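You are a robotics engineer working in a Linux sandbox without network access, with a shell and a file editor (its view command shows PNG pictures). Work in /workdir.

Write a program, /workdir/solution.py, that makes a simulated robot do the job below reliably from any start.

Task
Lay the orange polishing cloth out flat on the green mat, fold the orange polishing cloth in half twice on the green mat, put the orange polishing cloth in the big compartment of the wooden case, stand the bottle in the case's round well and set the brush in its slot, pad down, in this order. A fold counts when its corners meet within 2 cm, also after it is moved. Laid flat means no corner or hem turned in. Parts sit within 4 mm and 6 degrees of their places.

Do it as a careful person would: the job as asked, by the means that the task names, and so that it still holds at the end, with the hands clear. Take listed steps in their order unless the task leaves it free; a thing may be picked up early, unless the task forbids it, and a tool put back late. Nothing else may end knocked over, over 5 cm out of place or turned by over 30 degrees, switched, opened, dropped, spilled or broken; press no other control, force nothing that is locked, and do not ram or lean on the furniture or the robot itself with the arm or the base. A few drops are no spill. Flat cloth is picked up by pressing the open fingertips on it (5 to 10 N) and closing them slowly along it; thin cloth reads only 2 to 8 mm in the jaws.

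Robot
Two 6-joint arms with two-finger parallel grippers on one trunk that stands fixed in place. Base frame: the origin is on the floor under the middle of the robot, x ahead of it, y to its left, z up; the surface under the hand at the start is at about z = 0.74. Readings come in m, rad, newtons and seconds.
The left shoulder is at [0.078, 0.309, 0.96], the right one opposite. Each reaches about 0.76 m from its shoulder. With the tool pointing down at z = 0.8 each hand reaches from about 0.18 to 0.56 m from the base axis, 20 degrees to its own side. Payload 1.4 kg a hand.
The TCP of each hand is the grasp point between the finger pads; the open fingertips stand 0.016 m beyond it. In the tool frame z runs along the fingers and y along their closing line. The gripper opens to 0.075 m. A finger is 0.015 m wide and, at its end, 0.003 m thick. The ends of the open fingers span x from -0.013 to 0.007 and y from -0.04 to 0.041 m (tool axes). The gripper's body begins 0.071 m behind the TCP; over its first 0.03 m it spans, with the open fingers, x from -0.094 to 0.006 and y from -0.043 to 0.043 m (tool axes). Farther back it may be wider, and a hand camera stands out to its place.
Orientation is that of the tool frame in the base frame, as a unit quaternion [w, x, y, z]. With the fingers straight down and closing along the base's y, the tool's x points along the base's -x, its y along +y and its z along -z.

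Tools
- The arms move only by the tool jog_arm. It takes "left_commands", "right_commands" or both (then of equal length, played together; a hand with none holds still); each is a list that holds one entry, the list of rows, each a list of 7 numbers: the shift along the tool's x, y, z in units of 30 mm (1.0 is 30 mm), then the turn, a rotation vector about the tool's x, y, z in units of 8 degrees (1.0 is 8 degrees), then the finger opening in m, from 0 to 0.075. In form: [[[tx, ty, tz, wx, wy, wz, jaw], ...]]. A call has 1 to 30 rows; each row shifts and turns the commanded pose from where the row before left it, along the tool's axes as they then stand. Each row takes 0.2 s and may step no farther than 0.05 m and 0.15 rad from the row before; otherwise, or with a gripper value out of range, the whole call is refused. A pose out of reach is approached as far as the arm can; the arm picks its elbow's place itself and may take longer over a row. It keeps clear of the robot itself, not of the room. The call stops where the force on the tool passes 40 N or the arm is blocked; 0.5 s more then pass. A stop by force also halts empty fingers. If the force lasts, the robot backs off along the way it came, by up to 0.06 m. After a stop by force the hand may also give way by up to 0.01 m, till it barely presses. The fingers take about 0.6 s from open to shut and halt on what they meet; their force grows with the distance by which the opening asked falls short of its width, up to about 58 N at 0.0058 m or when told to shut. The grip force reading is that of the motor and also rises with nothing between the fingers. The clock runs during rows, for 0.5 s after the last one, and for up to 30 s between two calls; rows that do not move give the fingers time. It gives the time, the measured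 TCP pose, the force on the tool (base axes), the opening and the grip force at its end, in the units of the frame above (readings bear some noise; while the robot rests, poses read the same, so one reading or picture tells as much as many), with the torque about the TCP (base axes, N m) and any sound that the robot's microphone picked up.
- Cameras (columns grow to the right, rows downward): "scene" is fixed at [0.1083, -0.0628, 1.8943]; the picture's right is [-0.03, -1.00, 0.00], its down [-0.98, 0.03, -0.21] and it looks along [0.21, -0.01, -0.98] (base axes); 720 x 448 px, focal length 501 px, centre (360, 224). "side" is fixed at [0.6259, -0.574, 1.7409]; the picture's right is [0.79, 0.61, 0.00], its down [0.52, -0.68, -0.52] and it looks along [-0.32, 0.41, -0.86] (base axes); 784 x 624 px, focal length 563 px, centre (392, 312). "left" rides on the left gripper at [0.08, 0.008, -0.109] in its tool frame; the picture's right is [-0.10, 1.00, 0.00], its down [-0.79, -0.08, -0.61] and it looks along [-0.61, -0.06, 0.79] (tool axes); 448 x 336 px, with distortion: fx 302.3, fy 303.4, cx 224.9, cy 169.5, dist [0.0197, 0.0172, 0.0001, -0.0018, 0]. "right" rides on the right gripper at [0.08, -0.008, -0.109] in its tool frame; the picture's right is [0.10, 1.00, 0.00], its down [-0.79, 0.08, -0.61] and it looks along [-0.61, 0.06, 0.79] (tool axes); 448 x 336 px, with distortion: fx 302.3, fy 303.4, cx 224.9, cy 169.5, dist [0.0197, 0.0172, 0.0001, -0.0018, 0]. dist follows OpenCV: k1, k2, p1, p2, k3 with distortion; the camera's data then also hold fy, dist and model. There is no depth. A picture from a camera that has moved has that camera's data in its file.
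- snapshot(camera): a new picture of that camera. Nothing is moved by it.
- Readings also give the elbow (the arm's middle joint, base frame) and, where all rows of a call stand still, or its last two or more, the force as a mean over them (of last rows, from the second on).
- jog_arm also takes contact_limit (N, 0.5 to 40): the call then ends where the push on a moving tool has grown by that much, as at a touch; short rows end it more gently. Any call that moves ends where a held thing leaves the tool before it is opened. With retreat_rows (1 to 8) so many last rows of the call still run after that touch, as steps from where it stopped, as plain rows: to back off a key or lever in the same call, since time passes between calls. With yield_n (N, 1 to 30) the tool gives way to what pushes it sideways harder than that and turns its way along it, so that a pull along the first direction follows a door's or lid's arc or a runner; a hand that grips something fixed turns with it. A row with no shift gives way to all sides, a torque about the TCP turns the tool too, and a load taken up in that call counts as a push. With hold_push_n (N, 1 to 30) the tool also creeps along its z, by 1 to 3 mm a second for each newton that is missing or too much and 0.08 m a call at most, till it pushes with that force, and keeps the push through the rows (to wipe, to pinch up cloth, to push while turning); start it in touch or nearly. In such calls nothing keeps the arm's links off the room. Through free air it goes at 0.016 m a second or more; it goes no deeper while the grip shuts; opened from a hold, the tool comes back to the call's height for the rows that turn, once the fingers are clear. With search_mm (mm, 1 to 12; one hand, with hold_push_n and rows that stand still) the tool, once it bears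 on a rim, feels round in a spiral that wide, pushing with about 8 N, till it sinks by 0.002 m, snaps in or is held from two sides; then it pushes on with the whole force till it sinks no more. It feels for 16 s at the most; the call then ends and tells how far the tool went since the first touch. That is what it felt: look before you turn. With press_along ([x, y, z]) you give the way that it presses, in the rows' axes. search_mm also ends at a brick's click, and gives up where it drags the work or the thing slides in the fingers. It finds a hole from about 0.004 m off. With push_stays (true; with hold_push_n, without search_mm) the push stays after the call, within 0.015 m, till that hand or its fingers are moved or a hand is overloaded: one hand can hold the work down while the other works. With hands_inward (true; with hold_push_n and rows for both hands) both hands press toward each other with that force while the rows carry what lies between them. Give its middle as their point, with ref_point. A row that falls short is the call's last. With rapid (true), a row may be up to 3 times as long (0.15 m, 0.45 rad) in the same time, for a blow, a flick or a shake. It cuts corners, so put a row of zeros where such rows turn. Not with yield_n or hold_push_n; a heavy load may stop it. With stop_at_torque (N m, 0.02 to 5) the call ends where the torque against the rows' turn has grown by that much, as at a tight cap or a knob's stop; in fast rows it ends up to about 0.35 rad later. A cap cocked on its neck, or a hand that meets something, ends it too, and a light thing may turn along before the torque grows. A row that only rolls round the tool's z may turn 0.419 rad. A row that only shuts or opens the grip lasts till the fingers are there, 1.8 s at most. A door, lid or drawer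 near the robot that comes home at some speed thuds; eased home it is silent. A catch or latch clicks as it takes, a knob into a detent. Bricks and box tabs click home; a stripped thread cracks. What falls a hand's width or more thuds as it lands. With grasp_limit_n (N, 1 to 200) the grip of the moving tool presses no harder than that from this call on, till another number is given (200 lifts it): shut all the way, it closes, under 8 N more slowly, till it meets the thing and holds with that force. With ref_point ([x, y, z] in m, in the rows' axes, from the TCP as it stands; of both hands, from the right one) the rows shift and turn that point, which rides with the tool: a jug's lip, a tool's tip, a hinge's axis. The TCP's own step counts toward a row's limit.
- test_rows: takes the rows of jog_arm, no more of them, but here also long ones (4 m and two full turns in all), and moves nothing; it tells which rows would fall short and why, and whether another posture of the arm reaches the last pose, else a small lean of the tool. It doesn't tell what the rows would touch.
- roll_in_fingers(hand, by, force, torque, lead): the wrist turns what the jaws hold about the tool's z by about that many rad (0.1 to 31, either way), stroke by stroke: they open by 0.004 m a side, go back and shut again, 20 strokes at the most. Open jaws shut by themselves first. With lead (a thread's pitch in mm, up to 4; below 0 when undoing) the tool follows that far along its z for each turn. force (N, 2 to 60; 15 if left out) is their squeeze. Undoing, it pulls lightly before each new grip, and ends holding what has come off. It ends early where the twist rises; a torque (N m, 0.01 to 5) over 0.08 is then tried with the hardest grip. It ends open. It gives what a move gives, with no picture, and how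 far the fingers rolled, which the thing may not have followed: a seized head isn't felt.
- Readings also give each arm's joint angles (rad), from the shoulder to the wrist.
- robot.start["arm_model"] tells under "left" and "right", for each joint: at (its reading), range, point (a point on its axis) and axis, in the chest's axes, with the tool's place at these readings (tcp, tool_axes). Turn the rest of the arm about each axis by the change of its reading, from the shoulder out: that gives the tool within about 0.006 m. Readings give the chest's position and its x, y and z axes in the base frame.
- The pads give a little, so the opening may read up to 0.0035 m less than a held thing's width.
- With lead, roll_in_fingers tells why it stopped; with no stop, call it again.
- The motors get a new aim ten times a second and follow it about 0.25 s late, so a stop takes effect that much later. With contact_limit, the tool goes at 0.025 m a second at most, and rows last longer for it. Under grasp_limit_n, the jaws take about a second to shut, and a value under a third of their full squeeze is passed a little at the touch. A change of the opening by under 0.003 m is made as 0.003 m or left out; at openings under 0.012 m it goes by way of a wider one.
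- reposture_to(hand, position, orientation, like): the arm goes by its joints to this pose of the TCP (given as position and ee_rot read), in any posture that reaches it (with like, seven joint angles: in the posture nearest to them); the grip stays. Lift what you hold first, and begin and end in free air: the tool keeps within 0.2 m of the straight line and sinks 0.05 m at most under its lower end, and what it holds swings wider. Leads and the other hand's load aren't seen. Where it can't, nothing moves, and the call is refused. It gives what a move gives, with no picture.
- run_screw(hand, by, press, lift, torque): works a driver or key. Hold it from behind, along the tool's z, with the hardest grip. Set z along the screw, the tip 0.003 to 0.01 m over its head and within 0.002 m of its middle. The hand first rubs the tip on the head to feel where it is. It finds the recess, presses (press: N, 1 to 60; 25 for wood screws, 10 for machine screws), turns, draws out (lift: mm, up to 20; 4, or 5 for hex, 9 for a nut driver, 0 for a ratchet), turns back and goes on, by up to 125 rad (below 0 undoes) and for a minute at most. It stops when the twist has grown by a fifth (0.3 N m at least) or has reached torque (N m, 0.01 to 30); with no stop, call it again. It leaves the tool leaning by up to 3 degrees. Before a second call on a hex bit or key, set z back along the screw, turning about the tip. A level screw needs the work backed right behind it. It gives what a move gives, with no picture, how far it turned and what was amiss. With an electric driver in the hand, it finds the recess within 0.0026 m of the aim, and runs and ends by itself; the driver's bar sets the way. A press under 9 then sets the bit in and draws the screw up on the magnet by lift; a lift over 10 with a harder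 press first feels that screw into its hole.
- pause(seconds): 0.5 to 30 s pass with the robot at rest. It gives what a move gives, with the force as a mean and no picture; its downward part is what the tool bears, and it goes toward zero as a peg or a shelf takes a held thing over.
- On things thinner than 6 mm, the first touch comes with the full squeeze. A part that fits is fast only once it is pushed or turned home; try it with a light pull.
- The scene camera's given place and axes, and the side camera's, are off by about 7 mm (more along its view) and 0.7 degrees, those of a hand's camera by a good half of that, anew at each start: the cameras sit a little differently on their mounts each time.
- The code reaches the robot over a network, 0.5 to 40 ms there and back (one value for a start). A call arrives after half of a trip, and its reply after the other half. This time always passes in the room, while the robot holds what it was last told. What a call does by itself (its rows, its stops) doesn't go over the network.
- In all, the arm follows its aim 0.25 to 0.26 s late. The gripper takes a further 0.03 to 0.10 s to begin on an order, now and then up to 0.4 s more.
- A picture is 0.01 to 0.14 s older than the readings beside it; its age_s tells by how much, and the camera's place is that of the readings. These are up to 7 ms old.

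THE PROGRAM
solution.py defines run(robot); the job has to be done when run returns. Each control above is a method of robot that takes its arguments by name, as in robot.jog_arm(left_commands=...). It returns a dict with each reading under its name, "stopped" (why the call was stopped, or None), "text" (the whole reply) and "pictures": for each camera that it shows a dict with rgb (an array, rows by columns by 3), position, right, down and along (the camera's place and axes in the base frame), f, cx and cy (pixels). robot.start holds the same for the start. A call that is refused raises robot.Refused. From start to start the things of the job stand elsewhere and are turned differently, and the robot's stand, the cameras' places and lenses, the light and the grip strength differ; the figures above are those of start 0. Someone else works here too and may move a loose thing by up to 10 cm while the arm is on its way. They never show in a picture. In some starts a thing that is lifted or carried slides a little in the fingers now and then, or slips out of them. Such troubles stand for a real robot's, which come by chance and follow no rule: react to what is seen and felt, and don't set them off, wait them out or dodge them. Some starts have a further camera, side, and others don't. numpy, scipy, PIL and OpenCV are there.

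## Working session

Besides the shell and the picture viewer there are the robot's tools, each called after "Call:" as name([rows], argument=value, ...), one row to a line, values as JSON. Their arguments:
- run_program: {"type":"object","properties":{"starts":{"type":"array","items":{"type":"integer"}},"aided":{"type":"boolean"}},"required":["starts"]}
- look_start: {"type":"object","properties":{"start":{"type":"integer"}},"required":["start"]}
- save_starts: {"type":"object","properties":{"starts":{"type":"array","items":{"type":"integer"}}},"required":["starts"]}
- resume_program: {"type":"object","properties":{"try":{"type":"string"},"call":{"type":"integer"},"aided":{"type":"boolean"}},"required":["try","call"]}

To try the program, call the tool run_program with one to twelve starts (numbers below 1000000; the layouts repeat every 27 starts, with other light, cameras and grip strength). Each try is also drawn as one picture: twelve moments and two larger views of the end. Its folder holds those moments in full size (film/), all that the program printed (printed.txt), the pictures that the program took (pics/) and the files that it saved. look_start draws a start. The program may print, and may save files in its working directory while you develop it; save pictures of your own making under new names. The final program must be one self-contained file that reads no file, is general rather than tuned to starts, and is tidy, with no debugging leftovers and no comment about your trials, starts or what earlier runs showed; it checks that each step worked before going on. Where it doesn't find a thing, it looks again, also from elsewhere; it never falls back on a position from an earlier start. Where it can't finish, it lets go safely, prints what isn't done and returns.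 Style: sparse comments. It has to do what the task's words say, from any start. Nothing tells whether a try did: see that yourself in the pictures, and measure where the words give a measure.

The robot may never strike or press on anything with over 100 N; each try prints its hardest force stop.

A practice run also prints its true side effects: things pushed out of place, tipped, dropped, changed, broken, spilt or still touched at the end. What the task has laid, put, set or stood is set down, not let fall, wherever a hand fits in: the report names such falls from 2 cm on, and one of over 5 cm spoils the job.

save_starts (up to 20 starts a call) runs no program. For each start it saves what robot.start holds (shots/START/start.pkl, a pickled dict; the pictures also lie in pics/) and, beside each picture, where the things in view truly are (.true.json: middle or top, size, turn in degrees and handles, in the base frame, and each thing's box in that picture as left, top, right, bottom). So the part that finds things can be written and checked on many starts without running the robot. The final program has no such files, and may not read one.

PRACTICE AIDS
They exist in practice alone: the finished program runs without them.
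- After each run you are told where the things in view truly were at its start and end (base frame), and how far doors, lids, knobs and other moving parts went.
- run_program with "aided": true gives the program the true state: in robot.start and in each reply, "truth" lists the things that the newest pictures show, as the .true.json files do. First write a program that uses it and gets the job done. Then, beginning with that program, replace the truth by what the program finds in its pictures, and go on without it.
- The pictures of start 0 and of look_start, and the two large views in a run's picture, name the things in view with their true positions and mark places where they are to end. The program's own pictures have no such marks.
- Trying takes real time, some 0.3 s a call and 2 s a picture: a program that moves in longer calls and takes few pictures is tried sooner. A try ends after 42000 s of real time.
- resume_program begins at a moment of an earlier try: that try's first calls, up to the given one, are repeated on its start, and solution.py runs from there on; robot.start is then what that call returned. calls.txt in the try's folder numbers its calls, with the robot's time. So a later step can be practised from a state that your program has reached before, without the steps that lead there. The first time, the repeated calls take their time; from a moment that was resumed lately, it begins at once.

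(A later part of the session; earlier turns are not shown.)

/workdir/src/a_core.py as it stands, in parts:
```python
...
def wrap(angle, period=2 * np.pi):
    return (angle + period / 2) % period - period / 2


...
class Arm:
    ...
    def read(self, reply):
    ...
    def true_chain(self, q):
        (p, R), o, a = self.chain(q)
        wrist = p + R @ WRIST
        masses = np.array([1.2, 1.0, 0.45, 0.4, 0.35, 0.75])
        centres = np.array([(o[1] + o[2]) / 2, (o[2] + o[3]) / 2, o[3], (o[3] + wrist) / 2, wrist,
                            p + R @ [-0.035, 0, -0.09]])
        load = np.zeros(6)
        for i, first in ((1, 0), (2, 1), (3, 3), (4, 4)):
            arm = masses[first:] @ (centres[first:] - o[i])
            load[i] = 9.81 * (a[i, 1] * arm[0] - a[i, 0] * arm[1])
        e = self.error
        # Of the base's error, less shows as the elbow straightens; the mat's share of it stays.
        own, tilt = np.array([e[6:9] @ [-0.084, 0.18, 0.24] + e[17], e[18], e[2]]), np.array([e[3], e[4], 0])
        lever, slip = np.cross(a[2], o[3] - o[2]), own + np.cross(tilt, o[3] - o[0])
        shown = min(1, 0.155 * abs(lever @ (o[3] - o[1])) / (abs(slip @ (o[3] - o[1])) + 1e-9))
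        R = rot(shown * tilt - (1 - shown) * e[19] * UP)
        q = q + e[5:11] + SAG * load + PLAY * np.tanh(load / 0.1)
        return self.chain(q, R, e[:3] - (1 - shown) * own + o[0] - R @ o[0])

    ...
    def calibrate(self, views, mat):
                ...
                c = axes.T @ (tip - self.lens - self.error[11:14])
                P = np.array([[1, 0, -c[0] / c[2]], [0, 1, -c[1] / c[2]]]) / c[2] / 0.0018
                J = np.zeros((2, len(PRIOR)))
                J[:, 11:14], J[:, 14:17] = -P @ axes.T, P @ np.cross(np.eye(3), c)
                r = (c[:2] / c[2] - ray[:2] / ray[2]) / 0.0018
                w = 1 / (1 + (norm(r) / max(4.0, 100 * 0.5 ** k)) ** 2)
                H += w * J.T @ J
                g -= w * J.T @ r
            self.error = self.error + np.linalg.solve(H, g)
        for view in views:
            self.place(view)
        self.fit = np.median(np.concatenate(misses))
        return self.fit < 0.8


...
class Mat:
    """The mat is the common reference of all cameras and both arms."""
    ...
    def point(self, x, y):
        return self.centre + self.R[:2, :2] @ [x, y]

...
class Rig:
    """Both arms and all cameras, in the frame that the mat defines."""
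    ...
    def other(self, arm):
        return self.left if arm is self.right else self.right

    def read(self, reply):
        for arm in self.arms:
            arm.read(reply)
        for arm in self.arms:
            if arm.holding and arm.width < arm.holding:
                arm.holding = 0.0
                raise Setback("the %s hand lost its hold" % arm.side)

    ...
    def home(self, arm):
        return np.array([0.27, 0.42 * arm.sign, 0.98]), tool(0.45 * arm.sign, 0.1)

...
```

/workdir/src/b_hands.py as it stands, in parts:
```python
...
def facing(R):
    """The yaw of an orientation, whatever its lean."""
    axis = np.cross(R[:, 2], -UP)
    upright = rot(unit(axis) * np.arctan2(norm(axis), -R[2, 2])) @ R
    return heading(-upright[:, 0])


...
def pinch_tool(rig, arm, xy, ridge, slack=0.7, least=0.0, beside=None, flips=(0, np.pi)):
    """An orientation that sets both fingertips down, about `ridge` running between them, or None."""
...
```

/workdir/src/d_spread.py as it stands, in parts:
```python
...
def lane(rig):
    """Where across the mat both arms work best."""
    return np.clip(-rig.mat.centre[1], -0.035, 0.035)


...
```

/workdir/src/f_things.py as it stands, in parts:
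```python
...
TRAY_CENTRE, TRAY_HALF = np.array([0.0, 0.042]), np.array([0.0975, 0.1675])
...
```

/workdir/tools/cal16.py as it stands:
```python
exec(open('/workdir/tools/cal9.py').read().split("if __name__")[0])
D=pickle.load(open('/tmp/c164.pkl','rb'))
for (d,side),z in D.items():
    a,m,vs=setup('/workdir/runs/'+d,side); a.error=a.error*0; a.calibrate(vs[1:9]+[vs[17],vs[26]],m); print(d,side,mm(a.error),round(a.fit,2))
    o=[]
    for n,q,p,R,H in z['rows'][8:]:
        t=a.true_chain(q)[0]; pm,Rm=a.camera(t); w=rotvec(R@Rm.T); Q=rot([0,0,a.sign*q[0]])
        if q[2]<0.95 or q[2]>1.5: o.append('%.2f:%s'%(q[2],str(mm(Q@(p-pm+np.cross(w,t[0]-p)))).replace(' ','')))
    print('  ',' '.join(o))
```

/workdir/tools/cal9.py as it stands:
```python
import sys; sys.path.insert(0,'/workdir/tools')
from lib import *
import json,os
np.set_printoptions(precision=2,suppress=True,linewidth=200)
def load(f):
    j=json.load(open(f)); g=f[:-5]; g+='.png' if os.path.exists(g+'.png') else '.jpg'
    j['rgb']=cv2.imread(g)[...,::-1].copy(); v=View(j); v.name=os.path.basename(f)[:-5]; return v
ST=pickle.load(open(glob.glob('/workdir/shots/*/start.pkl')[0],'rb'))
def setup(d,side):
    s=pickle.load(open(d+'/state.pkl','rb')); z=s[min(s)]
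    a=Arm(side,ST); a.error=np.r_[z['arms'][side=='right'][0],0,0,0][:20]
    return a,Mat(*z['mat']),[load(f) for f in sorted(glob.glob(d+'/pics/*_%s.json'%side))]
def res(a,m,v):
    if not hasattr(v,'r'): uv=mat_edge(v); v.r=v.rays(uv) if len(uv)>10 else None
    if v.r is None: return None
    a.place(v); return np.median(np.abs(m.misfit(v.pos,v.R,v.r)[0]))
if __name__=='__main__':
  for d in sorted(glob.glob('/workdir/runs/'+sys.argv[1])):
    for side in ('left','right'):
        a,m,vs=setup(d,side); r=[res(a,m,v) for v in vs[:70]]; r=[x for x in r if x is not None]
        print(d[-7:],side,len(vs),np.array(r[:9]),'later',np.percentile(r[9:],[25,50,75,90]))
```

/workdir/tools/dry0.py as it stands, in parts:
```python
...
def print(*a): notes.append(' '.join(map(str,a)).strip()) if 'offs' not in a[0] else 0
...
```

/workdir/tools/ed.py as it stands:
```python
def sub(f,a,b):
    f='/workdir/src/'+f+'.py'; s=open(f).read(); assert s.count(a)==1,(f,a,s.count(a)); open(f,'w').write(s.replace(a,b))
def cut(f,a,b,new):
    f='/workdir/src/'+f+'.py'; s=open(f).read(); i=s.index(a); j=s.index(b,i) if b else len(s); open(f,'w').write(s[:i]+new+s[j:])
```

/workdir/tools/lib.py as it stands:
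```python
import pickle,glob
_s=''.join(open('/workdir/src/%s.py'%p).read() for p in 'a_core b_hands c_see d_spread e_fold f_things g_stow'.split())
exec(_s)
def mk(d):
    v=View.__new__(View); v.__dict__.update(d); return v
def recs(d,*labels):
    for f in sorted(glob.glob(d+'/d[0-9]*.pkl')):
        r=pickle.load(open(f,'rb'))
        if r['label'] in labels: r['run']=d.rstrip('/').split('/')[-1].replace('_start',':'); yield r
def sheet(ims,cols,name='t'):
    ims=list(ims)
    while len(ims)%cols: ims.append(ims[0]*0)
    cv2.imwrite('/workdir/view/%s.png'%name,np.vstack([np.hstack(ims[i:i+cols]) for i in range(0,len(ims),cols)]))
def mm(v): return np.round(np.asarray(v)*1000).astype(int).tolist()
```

```bash
cd /workdir && python3 - <<'EOF'
exec(open('tools/ed.py').read())
sub('a_core',"self.error = self.error + np.linalg.solve(H, g)","self.error = self.error + np.linalg.solve(H, g) * min(1, 4 * 0.82 ** k)")
sub('a_core',"shown = min(1, 0.155 * abs(lever @ (o[3] - o[1])) / (abs(slip @ (o[3] - o[1])) + 1e-9))","shown = (1 + (slip @ (o[3] - o[1]) / (0.155 * abs(lever @ (o[3] - o[1])) + 1e-5)) ** 20) ** -0.05")
EOF
time python3 tools/cal16.py; cat src/f_things.py src/g_stow.py
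```

```text
164_start21 left [-17, 3, 1, -5, -17, 6, 9, -9, -73, 11, 66, -1, -1, -1, 4, 1, 2, 2, 3, -16] 0.23
   1.70:[0,1,0] 0.92:[-1,0,0] 0.85:[0,0,0] 0.78:[0,0,0] 0.71:[0,0,0] 0.63:[0,0,0] 1.69:[0,1,0] 0.91:[-1,0,1] 0.83:[-1,0,0] 0.77:[0,0,0] 0.69:[0,0,0] 0.61:[0,0,0]
164_start21 right [1, -3, 0, -2, -8, -7, 0, -2, -11, -24, -4, -2, 0, 3, 2, 0, 0, 0, 0, 0] 0.26
   1.70:[0,-1,0] 0.90:[0,0,0] 0.82:[1,0,0] 0.76:[1,-1,0] 0.67:[1,-1,0] 0.61:[1,-1,0] 1.70:[-1,-1,-1] 0.91:[0,-1,0] 0.84:[0,-1,0] 0.77:[0,-1,0] 0.70:[0,-1,0] 0.63:[0,0,0]
164_start7 left [10, -2, -2, 4, -27, 12, 15, 5, 56, 4, -5, 1, 0, -2, 3, -3, -2, 4, -1, -13] 0.22
   1.70:[0,-3,-6] 0.90:[-1,0,0] 0.84:[-1,0,0] 0.77:[-1,0,0] 0.70:[-1,0,0] 0.62:[-1,0,0] 1.69:[0,-2,2] 0.88:[1,1,0] 0.82:[1,1,0] 0.75:[0,1,0] 0.68:[0,1,0] 0.61:[0,1,0]
164_start7 right [-7, -5, -1, 0, -11, -12, 5, -7, 15, -16, 14, 8, -3, -6, -2, 4, 2, 0, 0, 0] 0.17
   1.69:[0,-1,1] 0.88:[0,0,0] 0.80:[1,0,0] 0.74:[0,1,0] 0.66:[0,1,0] 0.56:[0,0,0] 1.70:[0,-1,0] 0.92:[0,-1,0] 0.85:[0,-1,0] 0.78:[0,-1,0] 0.71:[0,-1,0] 0.62:[0,-1,0]
164_start9 left [-38, 6, 3, 2, -8, 1, 9, -10, -109, -5, 16, -1, -2, 0, 3, -3, 1, 2, -6, 4] 0.27
   1.71:[0,1,0] 0.90:[0,-1,1] 0.82:[0,0,0] 0.75:[0,0,0] 0.70:[0,0,0] 0.63:[0,-1,0] 1.70:[-1,1,0] 0.89:[0,0,0] 0.82:[-1,0,0] 0.74:[-1,0,0] 0.67:[-1,0,0] 0.61:[-1,0,0]
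164_start9 right [-1, 6, -3, -3, -18, -21, 11, -4, 62, -31, 30, 3, 2, -6, -5, -5, -2, 4, -5, 1] 0.25
   0.89:[0,0,0] 0.82:[0,0,0] 0.75:[0,0,0] 0.68:[0,0,0] 0.60:[0,0,0] 1.70:[0,0,0] 0.90:[0,-1,1] 0.83:[0,-1,0] 0.76:[0,-1,0] 0.69:[0,-1,0] 0.61:[-1,-1,0]


# ---------------------------------------------------------------- seeing the case, the bottle and the brush

TRAY, FLOOR, FRAME, RIM = 0.005, 0.010, 0.0205, 0.031
WELL, SLOT, BAY = np.array([0.0555, -0.0855]), np.array([-0.0275, -0.0855]), np.array([0.0, 0.03])
TRAY_CENTRE, TRAY_HALF = np.array([0.0, 0.042]), np.array([0.0975, 0.1675])


def circle(radius, z, centre=(0, 0), count=24):
    a = np.linspace(0, 2 * np.pi, count + 1)
    return np.c_[centre[0] + radius * np.cos(a), centre[1] + radius * np.sin(a), np.full(len(a), z)]


def frame(half, z, centre=(0, 0)):
    signs = np.array([(1, 1), (-1, 1), (-1, -1), (1, -1), (1, 1)])
    return np.c_[signs * half + centre, np.full(5, z)]


def segments(line):
    return np.stack([line[:-1], line[1:]], 1)


def turned_to(edges, eye, side):
    """The edges of a level ring whose inner (1) or outer (-1) side faces the eye."""
    return edges[side * cross(edges[:, 1] - edges[:, 0], eye - edges[:, 0]) > 0]


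def silhouette(points, eye):
    hull = ConvexHull(points)
    front = hull.equations @ np.r_[eye, 1] > 0
    face, corner = np.nonzero(front[:, None] & ~front[hull.neighbors])
    return points[np.stack([hull.simplices[face, corner - 1], hull.simplices[face, corner - 2]], 1)]


class Thing:
    """A rigid thing of known shape, whose pose is found by laying its edges on those in pictures."""
    spacing = 0.003

    def __init__(self, p, R=np.eye(3)):
        self.p, self.R = np.array(p, float), R
        self.score = self.faintest = self.cover = self.sunk = 0.0

    def point(self, xy):
        return (self.p + self.R[:, :2] @ xy)[:2]

    def local(self, xy):
        return (np.asarray(xy)[:2] - self.p[:2]) @ self.R[:2, :2]

    def contrast(self, step):
        return np.linalg.norm(step, axis=2)

    def probes(self, view, pixels):
        eye = (view.pos - self.p) @ self.R
        ends = self.edges(eye)
        run = np.r_[0, np.cumsum(np.linalg.norm(ends[:, 1] - ends[:, 0], axis=1))]
        marks = np.arange(self.spacing / 2, run[-1], self.spacing)
        i = np.searchsorted(run, marks) - 1
        along = unit(ends[i, 1] - ends[i, 0])
        P = ends[i, 0] + along * (marks - run[i])[:, None]
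        across = unit(np.cross(along, P - eye)) * np.linalg.norm(P - eye, axis=1, keepdims=True) * pixels / view.K[0, 0]
        weight = np.linalg.norm(np.cross(along, unit(P - eye)), axis=1) * (P[:, 2] >= self.sunk)
        return np.vstack([P + across, P - across]), weight / weight.sum()

    def fit(self, view, shift, turn=0.0, rise=0.0, tilt=0.0):
        """Searches round the present pose, drawing ever closer round the best of many trials."""
        random = np.random.default_rng(0)
        doubt, moved = np.array([shift, shift, rise, tilt, tilt, turn]), np.zeros(6)
        spread = np.diag(doubt)
        for pixels in (2.0,) * 4 + (1.4,) * 3 + (1.0,) * 4:
            trials = np.vstack([np.zeros(6), random.normal(size=(400, 6)) @ spread])
            p, R = self.p + trials[:, :3], Rotation.from_rotvec(trials[:, 3:]).as_matrix() @ self.R
            probes, weight = self.probes(view, pixels)
            seen = view.sample(view.tones(pixels), p[:, None] + probes @ R.transpose(0, 2, 1), np.nan)
            step = self.contrast(seen[:, :len(weight)] - seen[:, len(weight):])
            step = step / (step + 0.25)
            self.cover = np.isfinite(step[0]) @ weight
            cost = 0.004 * (self.cover + 0.01) * (((moved + trials) / (doubt + 1e-9)) ** 2).sum(1)
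            best = np.argsort(cost - np.nan_to_num(step, nan=0.3) @ weight)[:16]
            self.p, self.R, moved = p[best[0]], R[best[0]], moved + trials[best[0]]
            spread = np.linalg.qr(np.vstack([(trials[best] - trials[best[0]]) / 5, 0.3 * spread]))[1]
        shown = np.isfinite(step[best[0]]) & (weight > 0)
        self.score = self.faintest = 0.0
        if weight[shown].sum() > 0.05:
            self.score = np.average(step[best[0], shown], weights=weight[shown])
            self.faintest = np.percentile(np.nan_to_num(step[best[0], weight > 0], nan=0.3), 15)
        return self

    def colour(self, view, points):
        """The median colour, as against the table's, at these points."""
        return np.median(view.sample(chroma(view.rgb) - view.wood, (self.p + points @ self.R.T)[None])[0], 0)


class Case(Thing):
    spacing = 0.004

    def contrast(self, step):
        return np.maximum(step @ [-0.6, -0.3, -0.7], 0)

    def edges(self, eye):
        bay, floor = (segments(frame((0.083, 0.083), z, BAY)) for z in (RIM, FLOOR))
        top, foot = (segments(frame((0.091, 0.121), z)) for z in (RIM, TRAY))
        small = frame((0.083, 0.0275), RIM, (0, WELL[1])), frame((0.049, 0.016), FRAME, SLOT), circle(0.0177, RIM, WELL)
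        return np.vstack([bay, turned_to(floor, eye, 1), turned_to(top, eye, 1), turned_to(foot, eye, -1),
                          *map(segments, small)])


class Bottle(Thing):
    name, handle, gap, mouth = "bottle", 0.058, OPEN, RIM
    toe, lean, play = np.array([-0.017, 0, 0]), np.array([0, -0.2, 0]), np.array([0.0032, 0, 0])
    body = np.vstack([circle(r, z) for r, z in ((0.0145, 0), (0.01675, 0.002), (0.01675, 0.0667), (0.0095, 0.0775))])
    cap = np.vstack([circle(0.01025, 0.0775), circle(0.01025, 0.0985)])
    bulk = np.vstack([body, cap])

    def edges(self, eye):
        rings = np.vstack([segments(circle(0.017, z)) for z in (0.0156, 0.0512, 0.059)])
        in_sight = (rings[:, 0, :2] * (eye - rings[:, 0])[:, :2]).sum(1) > 0
        return np.vstack([silhouette(self.body, eye), silhouette(self.cap, eye), rings[in_sight]])

    def shows(self, view):
        band = circle(0.017, 0.055)
        band = band[(band[:, :2] * unit((view.pos - self.p) @ self.R)[:2]).sum(1).argsort()[-7:]]
        print('      band', self.colour(view, band), '%.2f %.2f' % (self.score, self.faintest))  # DEV
        return self.score > 0.47 and self.colour(view, band)[1] < -0.7


class Brush(Thing):
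    name, handle, gap, mouth = "brush", 0.029, 0.05, FRAME
    toe, lean, play = np.array([-0.048, -0.015, 0]), np.array([0.2, -0.2, 0]), np.array([0.006, 0.0035, 0])
    bulk = np.vstack([frame(half, z) for half, z in (
        ((0.048, 0.015), 0), ((0.0465, 0.015), 0.026), ((0.0465, 0.0124), 0.029), ((0.044, 0.01), 0.0302))])

    def edges(self, eye):
        return np.vstack([silhouette(self.bulk, eye), turned_to(segments(frame((0.0475, 0.0143), 0.006)), eye, -1)])

    def shows(self, view):
        red, yellow, light = self.colour(view, np.linspace((-0.04, 0, 0.03), (0.04, 0, 0.03), 9))
        print('      back %.2f %.2f %.2f  %.2f %.2f' % (red, yellow, light, self.score, self.faintest))  # DEV
        return self.score > 0.5 and self.faintest > 0.25 and abs(red - 0.3 * yellow) < 0.12 and yellow > -0.2


def patches(grid, mask, size, rim, count):
    """The likeliest places and yaws of a rectangle that is filled by the mask and stands apart from the rest of it."""
    kernel = Grid((0, 0), int((norm(size) / 2 + rim) / grid.step + 1) * grid.step, grid.step)
    yaws, scores = np.arange(-np.pi / 2, np.pi / 2, np.pi / 36), []
    for yaw in yaws:
        over = (np.abs(kernel.xy @ rot([0, 0, yaw])[:2, :2]) - np.array(size) / 2).max(-1)
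        inner, outer = over < 0, (over > 0) & (over < rim)
        scores.append(cv2.filter2D(mask.astype(np.float32), -1, inner / inner.sum() - outer / outer.sum()))
    best = np.max(scores, 0)
    peaks = np.argwhere((best == ndi.maximum_filter(best, 9)) & (best > 0))
    peaks = sorted(map(tuple, peaks), key=lambda c: -best[c])[:count]
    return [(grid.xy[c], yaws[np.argmax([s[c] for s in scores])], best[c]) for c in peaks]


def plan_view(rig, view, height):
    grid = Grid(rig.mat.point(0, 0.25), 0.52, 0.004)
    return grid, np.moveaxis(view.sample(chroma(view.rgb) - view.wood, grid.points(height), np.nan), -1, 0)


def support(rig, xy):
    """The height at which a thing stands at this place."""
    local = rig.case.local(xy)
    if norm(local - WELL) < 0.006 or (np.abs(local - SLOT) < 0.006).all() or (np.abs(local - BAY) < 0.075).all():
        return FLOOR
    return TRAY if (np.abs(local - TRAY_CENTRE) < TRAY_HALF).all() else 0.0


def find_case(rig, views):
    found = []
    for view in views:
        grid, (red, yellow, light) = plan_view(rig, view, FRAME)
        felt = (light < -0.55) & (red > -0.4) | (red > 0.15)
        found += [Case(at(xy), rot([0, 0, yaw + flip])).fit(view, 0.005, 0.03) for flip in (0, np.pi)
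                  for xy, yaw, fill in patches(grid, felt, (0.182, 0.242), 0.016, 2) if fill > 0.35]
    return max((c for c in found if c.cover > 0.7 and c.score > 0.36), key=lambda c: c.score, default=None)


def find_brush(rig, view):
    grid, (red, yellow, light) = plan_view(rig, view, 0.03)
    even = ndi.morphological_gradient(np.nan_to_num(light), 2) < 0.15
    wood = (np.abs(red - 0.3 * yellow) < 0.1) & (yellow > -0.15) & (light > -0.6)
    return [Brush(at(xy, support(rig, xy)), rot([0, 0, yaw])).fit(view, 0.004, 0.06)
            for xy, yaw, fill in patches(grid, wood * (0.6 + 0.4 * even), (0.094, 0.028), 0.012, 6) if fill > 0.1]


def find_bottle(rig, view):
    grid, (red, yellow, light) = plan_view(rig, view, 0.062)
    blue = np.nan_to_num(np.clip(np.minimum(-red, -yellow) / 0.15 - 1.5, 0, 1.5) * (light > -0.8))
    return [Bottle(at(xy, support(rig, xy))).fit(view, 0.007)
            for xy, _, fill in patches(grid, blue, (0.025, 0.025), 0.012, 4) if fill > 0.15]


# ---------------------------------------------------------------- stowing the bottle and the brush

def inspect(rig, arm, point, height=0.15):
    """A picture from the hand, taken as steeply over the point as the arm can."""
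    for tilt in np.arange(-0.1, 1.0, 0.05):
        R = tool(arm.bearing(point), tilt)
        sight, p = R @ unit([-0.42, 0, 1]), point - R @ arm.lens
        pose = p + sight * (TABLE + height - (p + R @ POINT)[2]) / sight[2], R
        if arm.margin(pose) > 0.1 and clear(rig, pose):
            break
    rig.swing({arm: pose})
    return rig.look(arm)


def vantages(rig):
    """Ever new sets of pictures: from the fixed cameras, then from the hand at several places."""
    for spot in (None, None, (0, 0.3), (0, 0.5), (0.15, 0.55), (0.15, 0.3), None):
        if spot is None:
            rig.park()
            yield rig.overview() + [rig.look(rig.left)]
        else:
            yield [inspect(rig, rig.left, at(rig.mat.point(*spot)), 0.22)]


def locate_case(rig):
    for views in vantages(rig):
        rig.case = find_case(rig, views)
        if rig.case:
            rig.obstacles = [(rig.case.point(TRAY_CENTRE), np.abs(rig.case.R[:2, :2]) @ TRAY_HALF, 0.035)]
            return views
    raise Failed("the case is not to be seen")


def locate(rig, kind):
    """The thing as the hand's camera shows it from close by."""
    find = find_bottle if kind is Bottle else find_brush
    for views in chain([locate_case(rig)], vantages(rig)):
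        found = sorted((t for view in views for t in find(rig, view)), key=lambda t: -t.score - t.faintest)
        for thing in found[:2]:
            tell(rig, 'coarse', thing)  # DEV
            view = inspect(rig, rig.left, thing.p + thing.R[:, 2] * 0.03)
            thing.fit(view, 0.006, 0.06)
            tell(rig, 'close', thing, view)  # DEV
            if thing.shows(view) or thing.fit(view, 0.005, 0.1, 0.005, 0.12).shows(view):
                return thing
    raise Failed("the %s is not to be seen" % kind.name)


def settle(rig, arm, pose, within, **options):
    """Goes to the pose and makes up for what the soft joints leave."""
    if not rig.move({arm: pose}, rest=1, **options):
        return False
    for _ in range(4):
        (p, R), miss = arm.aim, pose[0] - arm.pose[0]
        if norm(miss * [1, 1, 0.4]) < within or norm(miss) > 0.008:
            break
        rig.move({arm: (p + 0.8 * miss, R)}, rest=1)
    print('     settle', _, np.round((pose[0] - arm.pose[0]) * 1000, 1))  # DEV
    return norm(pose[0] - arm.pose[0]) < 0.005


def holding(thing, hold):
    """The tool's pose for this pose of the thing; `hold` is the tool's pose in the thing's frame."""
    return thing.p + thing.R @ hold[0], thing.R @ hold[1]


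def hold_of(thing, pose):
    return thing.R.T @ (pose[0] - thing.p), thing.R.T @ pose[1]


def held(kind, hold, pose):
    R = pose[1] @ hold[1].T
    return kind(pose[0] - R @ hold[0], R)


def raised(pose, height):
    return pose[0] + UP * height, pose[1]


def upright(rig, kind, xy, height):
    yaw = rig.left.bearing(xy) if kind is Bottle else wrap(heading(rig.case.R[:, 0]), np.pi)
    return kind(at(xy, height), rot([0, 0, yaw]))


def berth(rig, kind, height=FLOOR):
    return upright(rig, kind, rig.case.point(WELL if kind is Bottle else SLOT), height)


def route(rig, thing, detour):
    """Poses on the way to the berth; the detour leads low round the case instead of over the cloth."""
    kind, (x, y) = type(thing), rig.case.local(thing.p)
    if detour and kind is Bottle and (y > 0.135 or x > 0.11):
        stops = [(x, y, 0.022), (0.128, min(y, 0.25), 0.022), (0.128, WELL[1], 0.022), (0.128, WELL[1], 0.046)]
        stops = [upright(rig, kind, rig.case.point(stop[:2]), stop[2]) for stop in stops]
        return stops + [berth(rig, kind, 0.046)]
    return [kind(at(thing.p, 0.06), thing.R), berth(rig, kind, 0.06), berth(rig, kind, 0.046)]


def plan_grasp(rig, thing):
    """A hold, and a route, that the arm can keep from end to end."""
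    arm, kind = rig.left, type(thing)
    ahead = way(arm.bearing(thing.p))
    if kind is Bottle:
        side = unit(np.cross(thing.R[:, 2], np.r_[ahead, 0]))
        thing.R = np.c_[np.cross(side, thing.R[:, 2]), side, thing.R[:, 2]]
    elif thing.R[:2, 0] @ ahead < 0:
        thing.R = thing.R @ rot([0, 0, np.pi])
    for detour, most in ((True, 0.75), (False, 1.0)):
        stops = route(rig, thing, detour)
        for tilt in np.arange(0.3, most, 0.05):
            hold = UP * kind.handle, tool(0, tilt)
            if min(arm.margin(holding(t, hold)) for t in [thing, berth(rig, kind), *stops]) > 0.13:
                print('   tilt', tilt, detour)  # DEV
                return hold, detour
    raise Failed("the %s is out of reach" % kind.name)


def pick(rig, thing, hold):
    """Grips the thing, making sure on the way that it is still there; returns the hold as it came out."""
    arm = rig.left
    for back, go in ((0.075, rig.swing), (0.03, rig.move)):
        p, R = holding(thing, hold)
        go({arm: (p - R[:, 2] * back, R)}, jaw=thing.gap, rest=1)
        view = rig.look(arm)
        thing.fit(view, 0.004, 0.03 * isinstance(thing, Brush))
        tell(rig, 'near', thing, view)  # DEV
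        if not thing.shows(view):
            return None
    if not settle(rig, arm, holding(thing, hold), 0.0015, speed=0.06):
        return None
    rig.grip([arm], 0, 2, grasp_limit_n=25)
    print('   width', arm.width, arm.grip)  # DEV
    view = rig.look(arm)
    thing.fit(view, 0.002, 0.02 * isinstance(thing, Brush))
    tell(rig, 'gripped', thing, view)  # DEV
    if not (0.026 < arm.width < 0.036 and thing.shows(view)):
        return None
    arm.holding = 0.02
    return hold_of(thing, arm.pose)


def review(rig, kind, hold):
    """Looks at the held thing over its berth: corrects the case's pose and returns the hold as it now is."""
    view = rig.look(rig.left)
    tell(rig, 'expected', held(kind, hold, view.tool))  # DEV
    near, far = (held(kind, hold, view.tool).fit(view, 0.001 * k, 0.01 * (kind is Brush), 0.004 * k, 0.03 * k)
                 for k in (1, 3))
    thing = far if far.score > near.score + 0.08 else near
    tell(rig, 'carried', thing, view)  # DEV
    view.hide(thing.p + thing.bulk @ thing.R.T)
    rig.case.fit(view, 0.003, 0.005)
    tell(rig, 'case', rig.case)  # DEV
    return hold_of(thing, view.tool) if thing.shows(view) and rig.case.score > 0.3 else None


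def leaning(goal, shift, height, roll, pitch):
    """The thing over its berth, its toe dipped and shifted towards the nearest walls."""
    R = goal.R @ rot(goal.lean * [0, pitch, 0]) @ rot(goal.lean * [roll, 0, 0])
    toe = goal.p + goal.R @ (goal.toe - goal.play * shift) + UP * (goal.mouth - FLOOR + height)
    return type(goal)(toe - R @ goal.toe, R)


def insert(rig, kind, hold):
    """Dips one edge of the held thing into its berth, sets it against the wall, rights it and lets it down."""
    arm, goal, depth = rig.left, berth(rig, kind), kind.mouth - FLOOR
    above, entered = (-1, 0.003, 1, 1, 0), (0, -0.01, 0, 0, 1.2)
    settle(rig, arm, holding(leaning(goal, *above[:4]), hold), 0.001, speed=0.08)
    slack = (arm.aim[0] - arm.pose[0]) * [1, 1, 0]

    def follow(*path):
        steps = []
        for *stage, push in np.vstack([np.linspace(a, b, 4)[1:] for a, b in zip(path, path[1:])]):
            p, R = holding(leaning(goal, *stage), hold)
            steps.append((arm.pressing((p + slack * stage[3], R), push, -hold[0] @ hold[1]), 0))
        rig.send({arm: steps + steps[-1:]})
        print('      path', np.round(1000 * (held(kind, hold, arm.pose).p - goal.p), 1), arm.force)  # DEV
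        return held(kind, hold, arm.pose).p[2] - goal.p[2]

    return (follow(above, (-1, -0.005, 1, 1, 1.2), (0.75, -0.006, 1, 1, 1.2), (0.65, -0.007, 0, 1, 1.2),
                   (0.5, -0.009, 0, 0.3, 1.2), entered) < depth - 0.004
            and follow(entered, (-0.35, -depth - 0.004, 0, 0, 1.5)) < 0.004)


def withdraw(rig, kind):
    arm = rig.left
    arm.holding = 0.0
    rig.grip([arm], 0.041, 2, grasp_limit_n=200)
    rig.move({arm: raised(arm.pose, 0.03)}, speed=0.08)
    here = tip(arm)
    rig.move({arm: reach(rig, arm, here[:2], 0.13, facing(arm.aim[1]), np.arccos(-arm.aim[1][2, 2]))}, jaw=kind.gap)


def is_stowed(rig, kind):
    view = inspect(rig, rig.left, berth(rig, kind, 0.04).p)
    thing = berth(rig, kind)
    thing.sunk = kind.mouth - FLOOR
    shown = thing.fit(view, 0.004, 0.03 * (kind is Brush)).shows(view)
    tell(rig, 'end', thing, view)  # DEV
    view.hide(thing.p + thing.bulk @ thing.R.T)
    rig.case.fit(view, 0.004, 0.01)
    tell(rig, 'case', rig.case)  # DEV
    goal = berth(rig, kind)
    print('      off', np.round(1000 * (thing.p - goal.p), 1))  # DEV
    return shown and norm(thing.p - goal.p) < 0.0035 and (kind is Bottle or norm(thing.R[:, 0] - goal.R[:, 0]) < 0.07)


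def stow(rig, kind):
    arm = rig.left
    for _ in range(8):
        thing = locate(rig, kind)
        if norm(thing.p - berth(rig, kind).p) < 0.008 and is_stowed(rig, kind):
            return
        hold, detour = plan_grasp(rig, thing)
        try:
            hold = pick(rig, thing, hold)
            if hold:
                stops = route(rig, thing, detour)
                rig.move({arm: [holding(stop, hold) for stop in stops]}, speed=0.13, rest=1)
                say(rig, 'over')  # DEV
                for _ in range(3):
                    seen = review(rig, kind, hold)
                    if seen and insert(rig, kind, seen):
                        break
                    rig.move({arm: holding(berth(rig, kind, 0.046), seen or hold)}, speed=0.08, rest=1)
                else:
                    back = [holding(stop, seen or hold) for stop in stops[::-1] + [thing]]
                    rig.move({arm: back}, speed=0.13, rest=1)
        except Setback:
            print('SLIPPED')  # DEV
            hold = None
        withdraw(rig, kind)
        if hold and is_stowed(rig, kind):
            say(rig, 'stowed')  # DEV
            return
    raise Failed("the %s would not go into its place" % kind.name)
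real	0m8.788s
user	0m8.758s
sys	0m0.146s
```

```bash
cd /workdir && cat tools/dry0.py; cat > /tmp/t.py <<'EOF'
exec(open('/workdir/tools/cal9.py').read().split("if __name__")[0])
class Rb: start=ST
rig=Rig(Rb)
for mx,my in ((0.575,-0.055),(0.525,-0.155),(0.525,-0.105),(0.525,-0.005),(0.475,-0.155),(0.475,0.045),(0.425,-0.105)):
  rig.mat=Mat((mx,my),0); rig.obstacles=[(np.array([mx-0.04,my+0.323])+TRAY_CENTRE,TRAY_HALF,0.035)]
  for dx in (-0.007,-0.025,-0.04,-0.055):
    o=[]
    for arm in rig.arms:
      for fl in (0,np.pi):
        xy=rig.mat.point(dx,lane(rig)+arm.sign*0.107)
        R=pinch_tool(rig,arm,xy,-arm.sign*np.pi/2,0.5,0,rig.home(rig.other(arm)),[fl])
        o.append('%s %s'%(arm.side[0],'none      ' if R is None else '%5.2f %.2f'%(wrap(facing(R)+np.pi/2,np.pi),np.arccos(-R[2,2]))))
    print(mx,my,dx,' | '.join(o))
EOF
python3 /tmp/t.py
```

```text
import sys,pickle,numpy as np,re
src=''.join(open(f'/workdir/src/{p}.py').read() for p in 'a_core b_hands c_see d_spread e_fold f_things g_stow'.split())
exec(src)
import builtins
notes=[]; V=1
def print(*a): notes.append(' '.join(map(str,a)).strip()) if 'offs' not in a[0] else 0
def all3(*a): pass
def shot(*a): pass
def mm(v): return np.round(np.asarray(v)*1000).astype(int).tolist()
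last=[]
def keep(*a,**k): pass
def unmoved(*a): return True
def must(ok,what=''):
    if not ok: notes.append('MUST '+what)
start=pickle.load(open('/workdir/shots/0/start.pkl','rb'))
class RB: pass
rb=RB(); rb.start=start
MATS=[(0.475,-0.155),(0.525,-0.155),(0.525,-0.005),(0.475,0.045),(0.475,-0.105),(0.425,-0.055),(0.525,-0.105),(0.475,-0.005),(0.525,-0.055),(0.475,-0.055),(0.425,-0.105),(0.425,-0.005),(0.575,-0.055)]
log=[]; cur=[]; full={}
def say(rig,what,*a,**k):
    if cur:
        c=np.array(cur); full[what]=c; log.append((what,c[:,0].min(),c[:,1].min(),c[:,2].min(),c[:,3].min())); cur.clear()
class Dry(Rig):
    def look(s,c): pass
    def send(s,plan,**o):
        for i in range(max(map(len,plan.values()))):
            for a,st in plan.items():
                a.command,a.jaw=st[min(i,len(st)-1)]; a.reading=a.command; a.width=max(a.jaw,0.002)
            cur.append([*(a.joints(a.command)[1].min() if a in plan else 9 for a in s.arms),apart({a:a.aim for a in s.arms}),min(clearance(s,raised(a.aim,0.006+max(0,-(a.aim[0]+a.aim[1]@POINT)[2]+TABLE))).min()>-0.005 for a in s.arms)])
        return True
class Sh:
    def __init__(s,c,yaw,size):
        s.c,s.yaw=np.array(c),yaw; last.append(s); h=np.array(size)/2
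        t=np.linspace(-1,1,30); s.ring=s.c+np.vstack([np.c_[t*h[0],0*t+k*h[1]] for k in(1,-1)]+[np.c_[0*t+k*h[0],t*h[1]] for k in (1,-1)])@rot([0,0,yaw])[:2,:2].T
    def box(s): return {k:s.c+rot([0,0,s.yaw])[:2,:2]@(np.array(k)*0.125) for k in product((1,-1),repeat=2)},0
    def misfit(s,size): return s.c,s.yaw,0.003
def setup(m):
    rig=Dry(rb); rig.mat=Mat(np.array(m),0.0); rig.case=Case(at(np.array(m)+[-0.04,0.323]))
    rig.obstacles=[(np.array(m)+[-0.04,0.365],np.array([0.0975,0.1675]),0.035)]
    rig.park(); cur.clear(); log.clear(); notes.clear()
    return rig
0.575 -0.055 -0.007 l  0.20 0.45 | l none       | r  0.00 0.50 | r -0.00 0.10
0.575 -0.055 -0.025 l  0.00 0.40 | l -0.10 0.10 | r  0.00 0.25 | r -0.00 0.00
0.575 -0.055 -0.04 l  0.00 0.25 | l -0.10 0.00 | r  0.00 0.10 | r -0.00 0.00
0.575 -0.055 -0.055 l  0.00 0.15 | l -0.10 0.00 | r  0.00 0.00 | r -0.00 0.00
0.525 -0.155 -0.007 l  0.10 0.45 | l none       | r  0.00 0.00 | r -0.00 0.00
0.525 -0.155 -0.025 l  0.00 0.35 | l -0.30 0.20 | r  0.00 0.00 | r -0.00 0.00
0.525 -0.155 -0.04 l  0.00 0.30 | l -0.30 0.00 | r  0.00 0.00 | r -0.00 0.00
0.525 -0.155 -0.055 l  0.00 0.20 | l -0.30 0.00 | r  0.00 0.00 | r -0.00 0.00
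0.525 -0.105 -0.007 l  0.00 0.30 | l -0.20 0.00 | r  0.00 0.00 | r -0.00 0.00
0.525 -0.105 -0.025 l  0.00 0.20 | l -0.20 0.00 | r  0.00 0.00 | r -0.00 0.00
0.525 -0.105 -0.04 l  0.00 0.10 | l -0.20 0.00 | r  0.00 0.00 | r -0.00 0.00
0.525 -0.105 -0.055 l  0.00 0.00 | l -0.20 0.00 | r  0.00 0.00 | r -0.00 0.00
0.525 -0.005 -0.007 l  0.00 0.05 | l -0.10 0.00 | r  0.00 0.05 | r  0.10 0.00
0.525 -0.005 -0.025 l  0.00 0.00 | l -0.10 0.00 | r  0.00 0.00 | r  0.10 0.00
0.525 -0.005 -0.04 l  0.00 0.00 | l -0.10 0.00 | r  0.00 0.00 | r  0.10 0.00
0.525 -0.005 -0.055 l  0.00 0.00 | l -0.10 0.00 | r  0.00 0.00 | r  0.10 0.00
0.475 -0.155 -0.007 l  0.00 0.20 | l -0.30 0.00 | r  0.00 0.00 | r -0.00 0.00
0.475 -0.155 -0.025 l  0.00 0.10 | l -0.30 0.00 | r  0.00 0.00 | r -0.00 0.00
0.475 -0.155 -0.04 l  0.00 0.05 | l -0.40 0.00 | r  0.00 0.00 | r -0.00 0.00
0.475 -0.155 -0.055 l  0.00 0.00 | l -0.40 0.00 | r  0.00 0.00 | r -0.00 0.00
0.475 0.045 -0.007 l  0.00 0.00 | l -0.10 0.00 | r  0.00 0.00 | r  0.10 0.00
0.475 0.045 -0.025 l  0.00 0.00 | l -0.10 0.00 | r  0.00 0.00 | r  0.20 0.00
0.475 0.045 -0.04 l  0.00 0.00 | l -0.10 0.00 | r  0.00 0.00 | r  0.20 0.00
0.475 0.045 -0.055 l  0.00 0.00 | l -0.10 0.00 | r  0.00 0.00 | r  0.20 0.00
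0.425 -0.105 -0.007 l  0.00 0.00 | l -0.30 0.00 | r  0.00 0.00 | r -0.00 0.00
0.425 -0.105 -0.025 l  0.00 0.00 | l -0.30 0.00 | r  0.00 0.00 | r -0.00 0.00
0.425 -0.105 -0.04 l  0.00 0.00 | l -0.40 0.00 | r  0.00 0.00 | r -0.00 0.00
0.425 -0.105 -0.055 l  0.00 0.00 | l -0.40 0.00 | r  0.00 0.00 | r -0.00 0.00
```

```bash
cd /workdir && cat src/exp71.py src/exp57.py src/exp19.py; cat tools/story.py
```

```text
def trial(rig, name, steps):
    rig.park(); shape = survey(rig)
    centre, yaw, mis = shape.misfit(STRIP[::-1])
    along, out = way(yaw + np.pi / 2), way(yaw)
    c0 = own(rig); order = np.lexsort((c0[:, 2], c0[:, 1] > centre[1]))
    print(name, 'misfit', mm(mis), str(mm((c0 - at(centre))[order, :2])).replace(' ', ''))
    a = rig.left
    def look(s, cam=None): shot(rig, cam or a, 'f'); checkpoint(rig); print('  [%d] %-8s' % (rig.robot.n, s), str(mm((own(rig) - c0)[order, :2].T[::-1])).replace(' ', ''), 'top', mm(rig.robot.truth['orange polishing cloth']['top_z'] - TABLE), 'w', mm(a.width * 10))
    def pose(arm, s, h): return tipped(centre + arm.sign * s * along, h, tool(yaw - arm.sign * np.pi / 2, np.interp(s, (0.05, 0.11), (0.6, 0.3))))
    def both(s0, s1, push):
        must(rig.swing({b: pose(b, s0, 0.06) for b in rig.arms}, jaw=OPEN))
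        must(rig.move({b: pose(b, s0, 0.012) for b in rig.arms}, speed=0.1))
        must(rig.send({b: [(b.pressing(pose(b, s0, 0), f), OPEN) for f in np.linspace(0, push, 4)] + [(b.pressing(pose(b, s, 0), push), OPEN) for s in np.linspace(s0, s1, 10)] for b in rig.arms}))
        must(rig.move({b: [pose(b, s1 + 0.005, 0.012), pose(b, s1 + 0.03, 0.06)] for b in rig.arms}, speed=0.1))
        rig.park(rig.right)
    def place(d):
        xy = centre + d * out
        return xy, next(R for t in np.arange(0, 0.7, 0.05) for R in [tool(yaw, t)] if a.margin(tipped(xy, 0.03, R)) > 0.1)
    def one(d, g0, g1, push, shut=False):
        xy, R = place(d)
        rig.swing({a: tipped(xy, 0.06, R)}, jaw=g0); rig.move({a: tipped(xy, 0.012, R)}, speed=0.12)
        P = lambda f, h=0: a.pressing(tipped(xy, h, R), f)
        rig.send({a: [(P(f), g0) for f in np.linspace(0, push, 4)] + [(P(push), g) for g in np.linspace(g0, g1, int((g0 - g1) / 0.005) + 1)[1:]] + [(P(0, 0.002), g1)] * 3
                  + [(P(0, 0.003), g) for g in np.linspace(g1, 0, 6)[1:] if shut]})
        rig.move({a: tipped(xy, 0.015, R)}, speed=0.1)
        if not shut: rig.move({a: tipped(xy, 0.04, R)}, speed=0.1, jaw=OPEN)
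    for s in steps:
        (both if s[0] == 'both' else one)(*s[1:]); look(s[0], 'side' if s[0] == 'both' else None)
    xy, R = place(steps[-1][1])
    rig.move({a: tipped(xy, 0.035, R)}, speed=0.1); look('up', 'side')
    iron(rig, {a: (xy, R)}, OPEN, push=5)
    both(0.06, 0.11, 3)
    rig.park()

def main(robot):
    global LIMIT
    LIMIT = 3000
    rig = begin(robot)
    trial(rig, 'a', [('crease', 0.042, 0.074, 0.045, 9), ('hems', -0.045, 0.074, 0.045, 9), ('mid', 0, 0.06, 0.03, 9, True)])
    trial(rig, 'c', [('both', 0.06, 0.038, 5), ('mid', 0, 0.074, 0.03, 9, True)])
    trial(rig, 'd', [('mid', 0, 0.074, 0.025, 9, True)])
    trial(rig, 'b', [('hems', -0.045, 0.074, 0.045, 9), ('mid', 0, 0.074, 0.03, 9, True)])
def main(robot):
    global LIMIT
    LIMIT = 3000
    rig = begin(robot)
    locate_case(rig); rig.park()
    shape = survey(rig)
    if shape.fits(FLAT, 0.02):
        shape = advance(rig, fold_once, shape, FLAT)
    if shape.fits(STRIP, 0.02):
        shape = advance(rig, fold_twice, shape, STRIP)
    if shape.fits(SQUARE, 0.02):
        advance(rig, pack, shape, SQUARE)
        say(rig, 'PACKED %s %s' % (is_packed(rig), spreadof(rig)))
def main(robot):
    rig = begin(robot)
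    stow(rig, Bottle)
    stow(rig, Brush)
    rig.park()
import sys,glob,re
for pat in sys.argv[1:]:
  for d in sorted(glob.glob('/workdir/runs/'+pat),key=lambda s:(s.split('_')[0],int(s.split('start')[1]))):
    out=[]
    for l in open(d+'/log.txt'):
        l=l.strip(); m=re.match(r'\[(\d+)(?: (\d+)s)?\] +(.*)',l); n,t,b=m.groups() if m else (None,None,l)
        w=re.search(r' w \[(\d+), (\d+)\]',l); w=w.groups() if w else None
        if b.startswith('trail'): out.append('t'+b.split()[3][2:4])
        elif b.startswith('lying'): out.append('ly'+b.split()[1])
        elif b.startswith('free'): out.append('a%s@%s'%(b.split()[2].replace('0.','.'),n))
        elif b.startswith('stretch'): out.append('m'+b.split()[2])
        elif b.startswith('relay'): out.append('FLIP' if b.split()[1]=='1' else 'rl')
        elif b.startswith('no tool'): out.append('notool')
        elif b.startswith('not there'): out.append('nothere')
        elif b.startswith('pinched1'): out.append('\n  F1@%s,%ss w%s/%s'%(n,t,*w))
        elif b.startswith('down1'): out.append('>%s/%s'%w)
        elif b.startswith('begun'): out.append('L'+w[0])
        elif b.startswith('arch'): out.append('R%s@%s'%(w[1],n))
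        elif b.startswith('shut tilt'): out.append('wedge%s@%s'%(w[0],n))
        elif re.match('fold_once|fold_twice|pack',b):
            z=re.search(r'\[(\d+), (\d+), (\d+)\]',b); c=eval(re.search(r'\[\[.*\]\]',b).group(0))
            import numpy as np; c=np.array(c)[:,:2]; D=np.sort(np.linalg.norm(c[:,None]-c,axis=2),1)
            k=b.split()[0]
            out.append('%s@%s(fit%s gap%d)'%(k.split('_')[-1],n,z.group(2 if k=='fold_once' else 3) if z else '-',D[:,1 if k=='fold_once' else 3].max()))
        elif b.startswith('spread') and 'twice' in out[-1]: out.append(re.search(r'\[.*\]',b).group(0).replace(' ',''))
        elif b.startswith('bay'): out.append('BAY '+b[4:].replace(', ',','))
        elif b.startswith('setback'): out.append('{'+' '.join(b.split()[2:])+'}')
        elif b.startswith('Spreading') or b.startswith('Trying'): out.append('{'+b.split(': ')[1]+'}'+'\n '*b.startswith('Spr'))
        elif b.startswith('!'): out.append('!'+(b[2:] if 'stopped' in b and 'left the tool' not in b else b[2:28])[:210].replace(', ',','))
        elif re.match('Not put|The cloth, the|EXC|SLIPPED|stowed|unmoved|PACKED',b): out.append(b[:200 if b[0]!='P' else 18])
    print(d.split('/')[-1],' '.join(out))
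```

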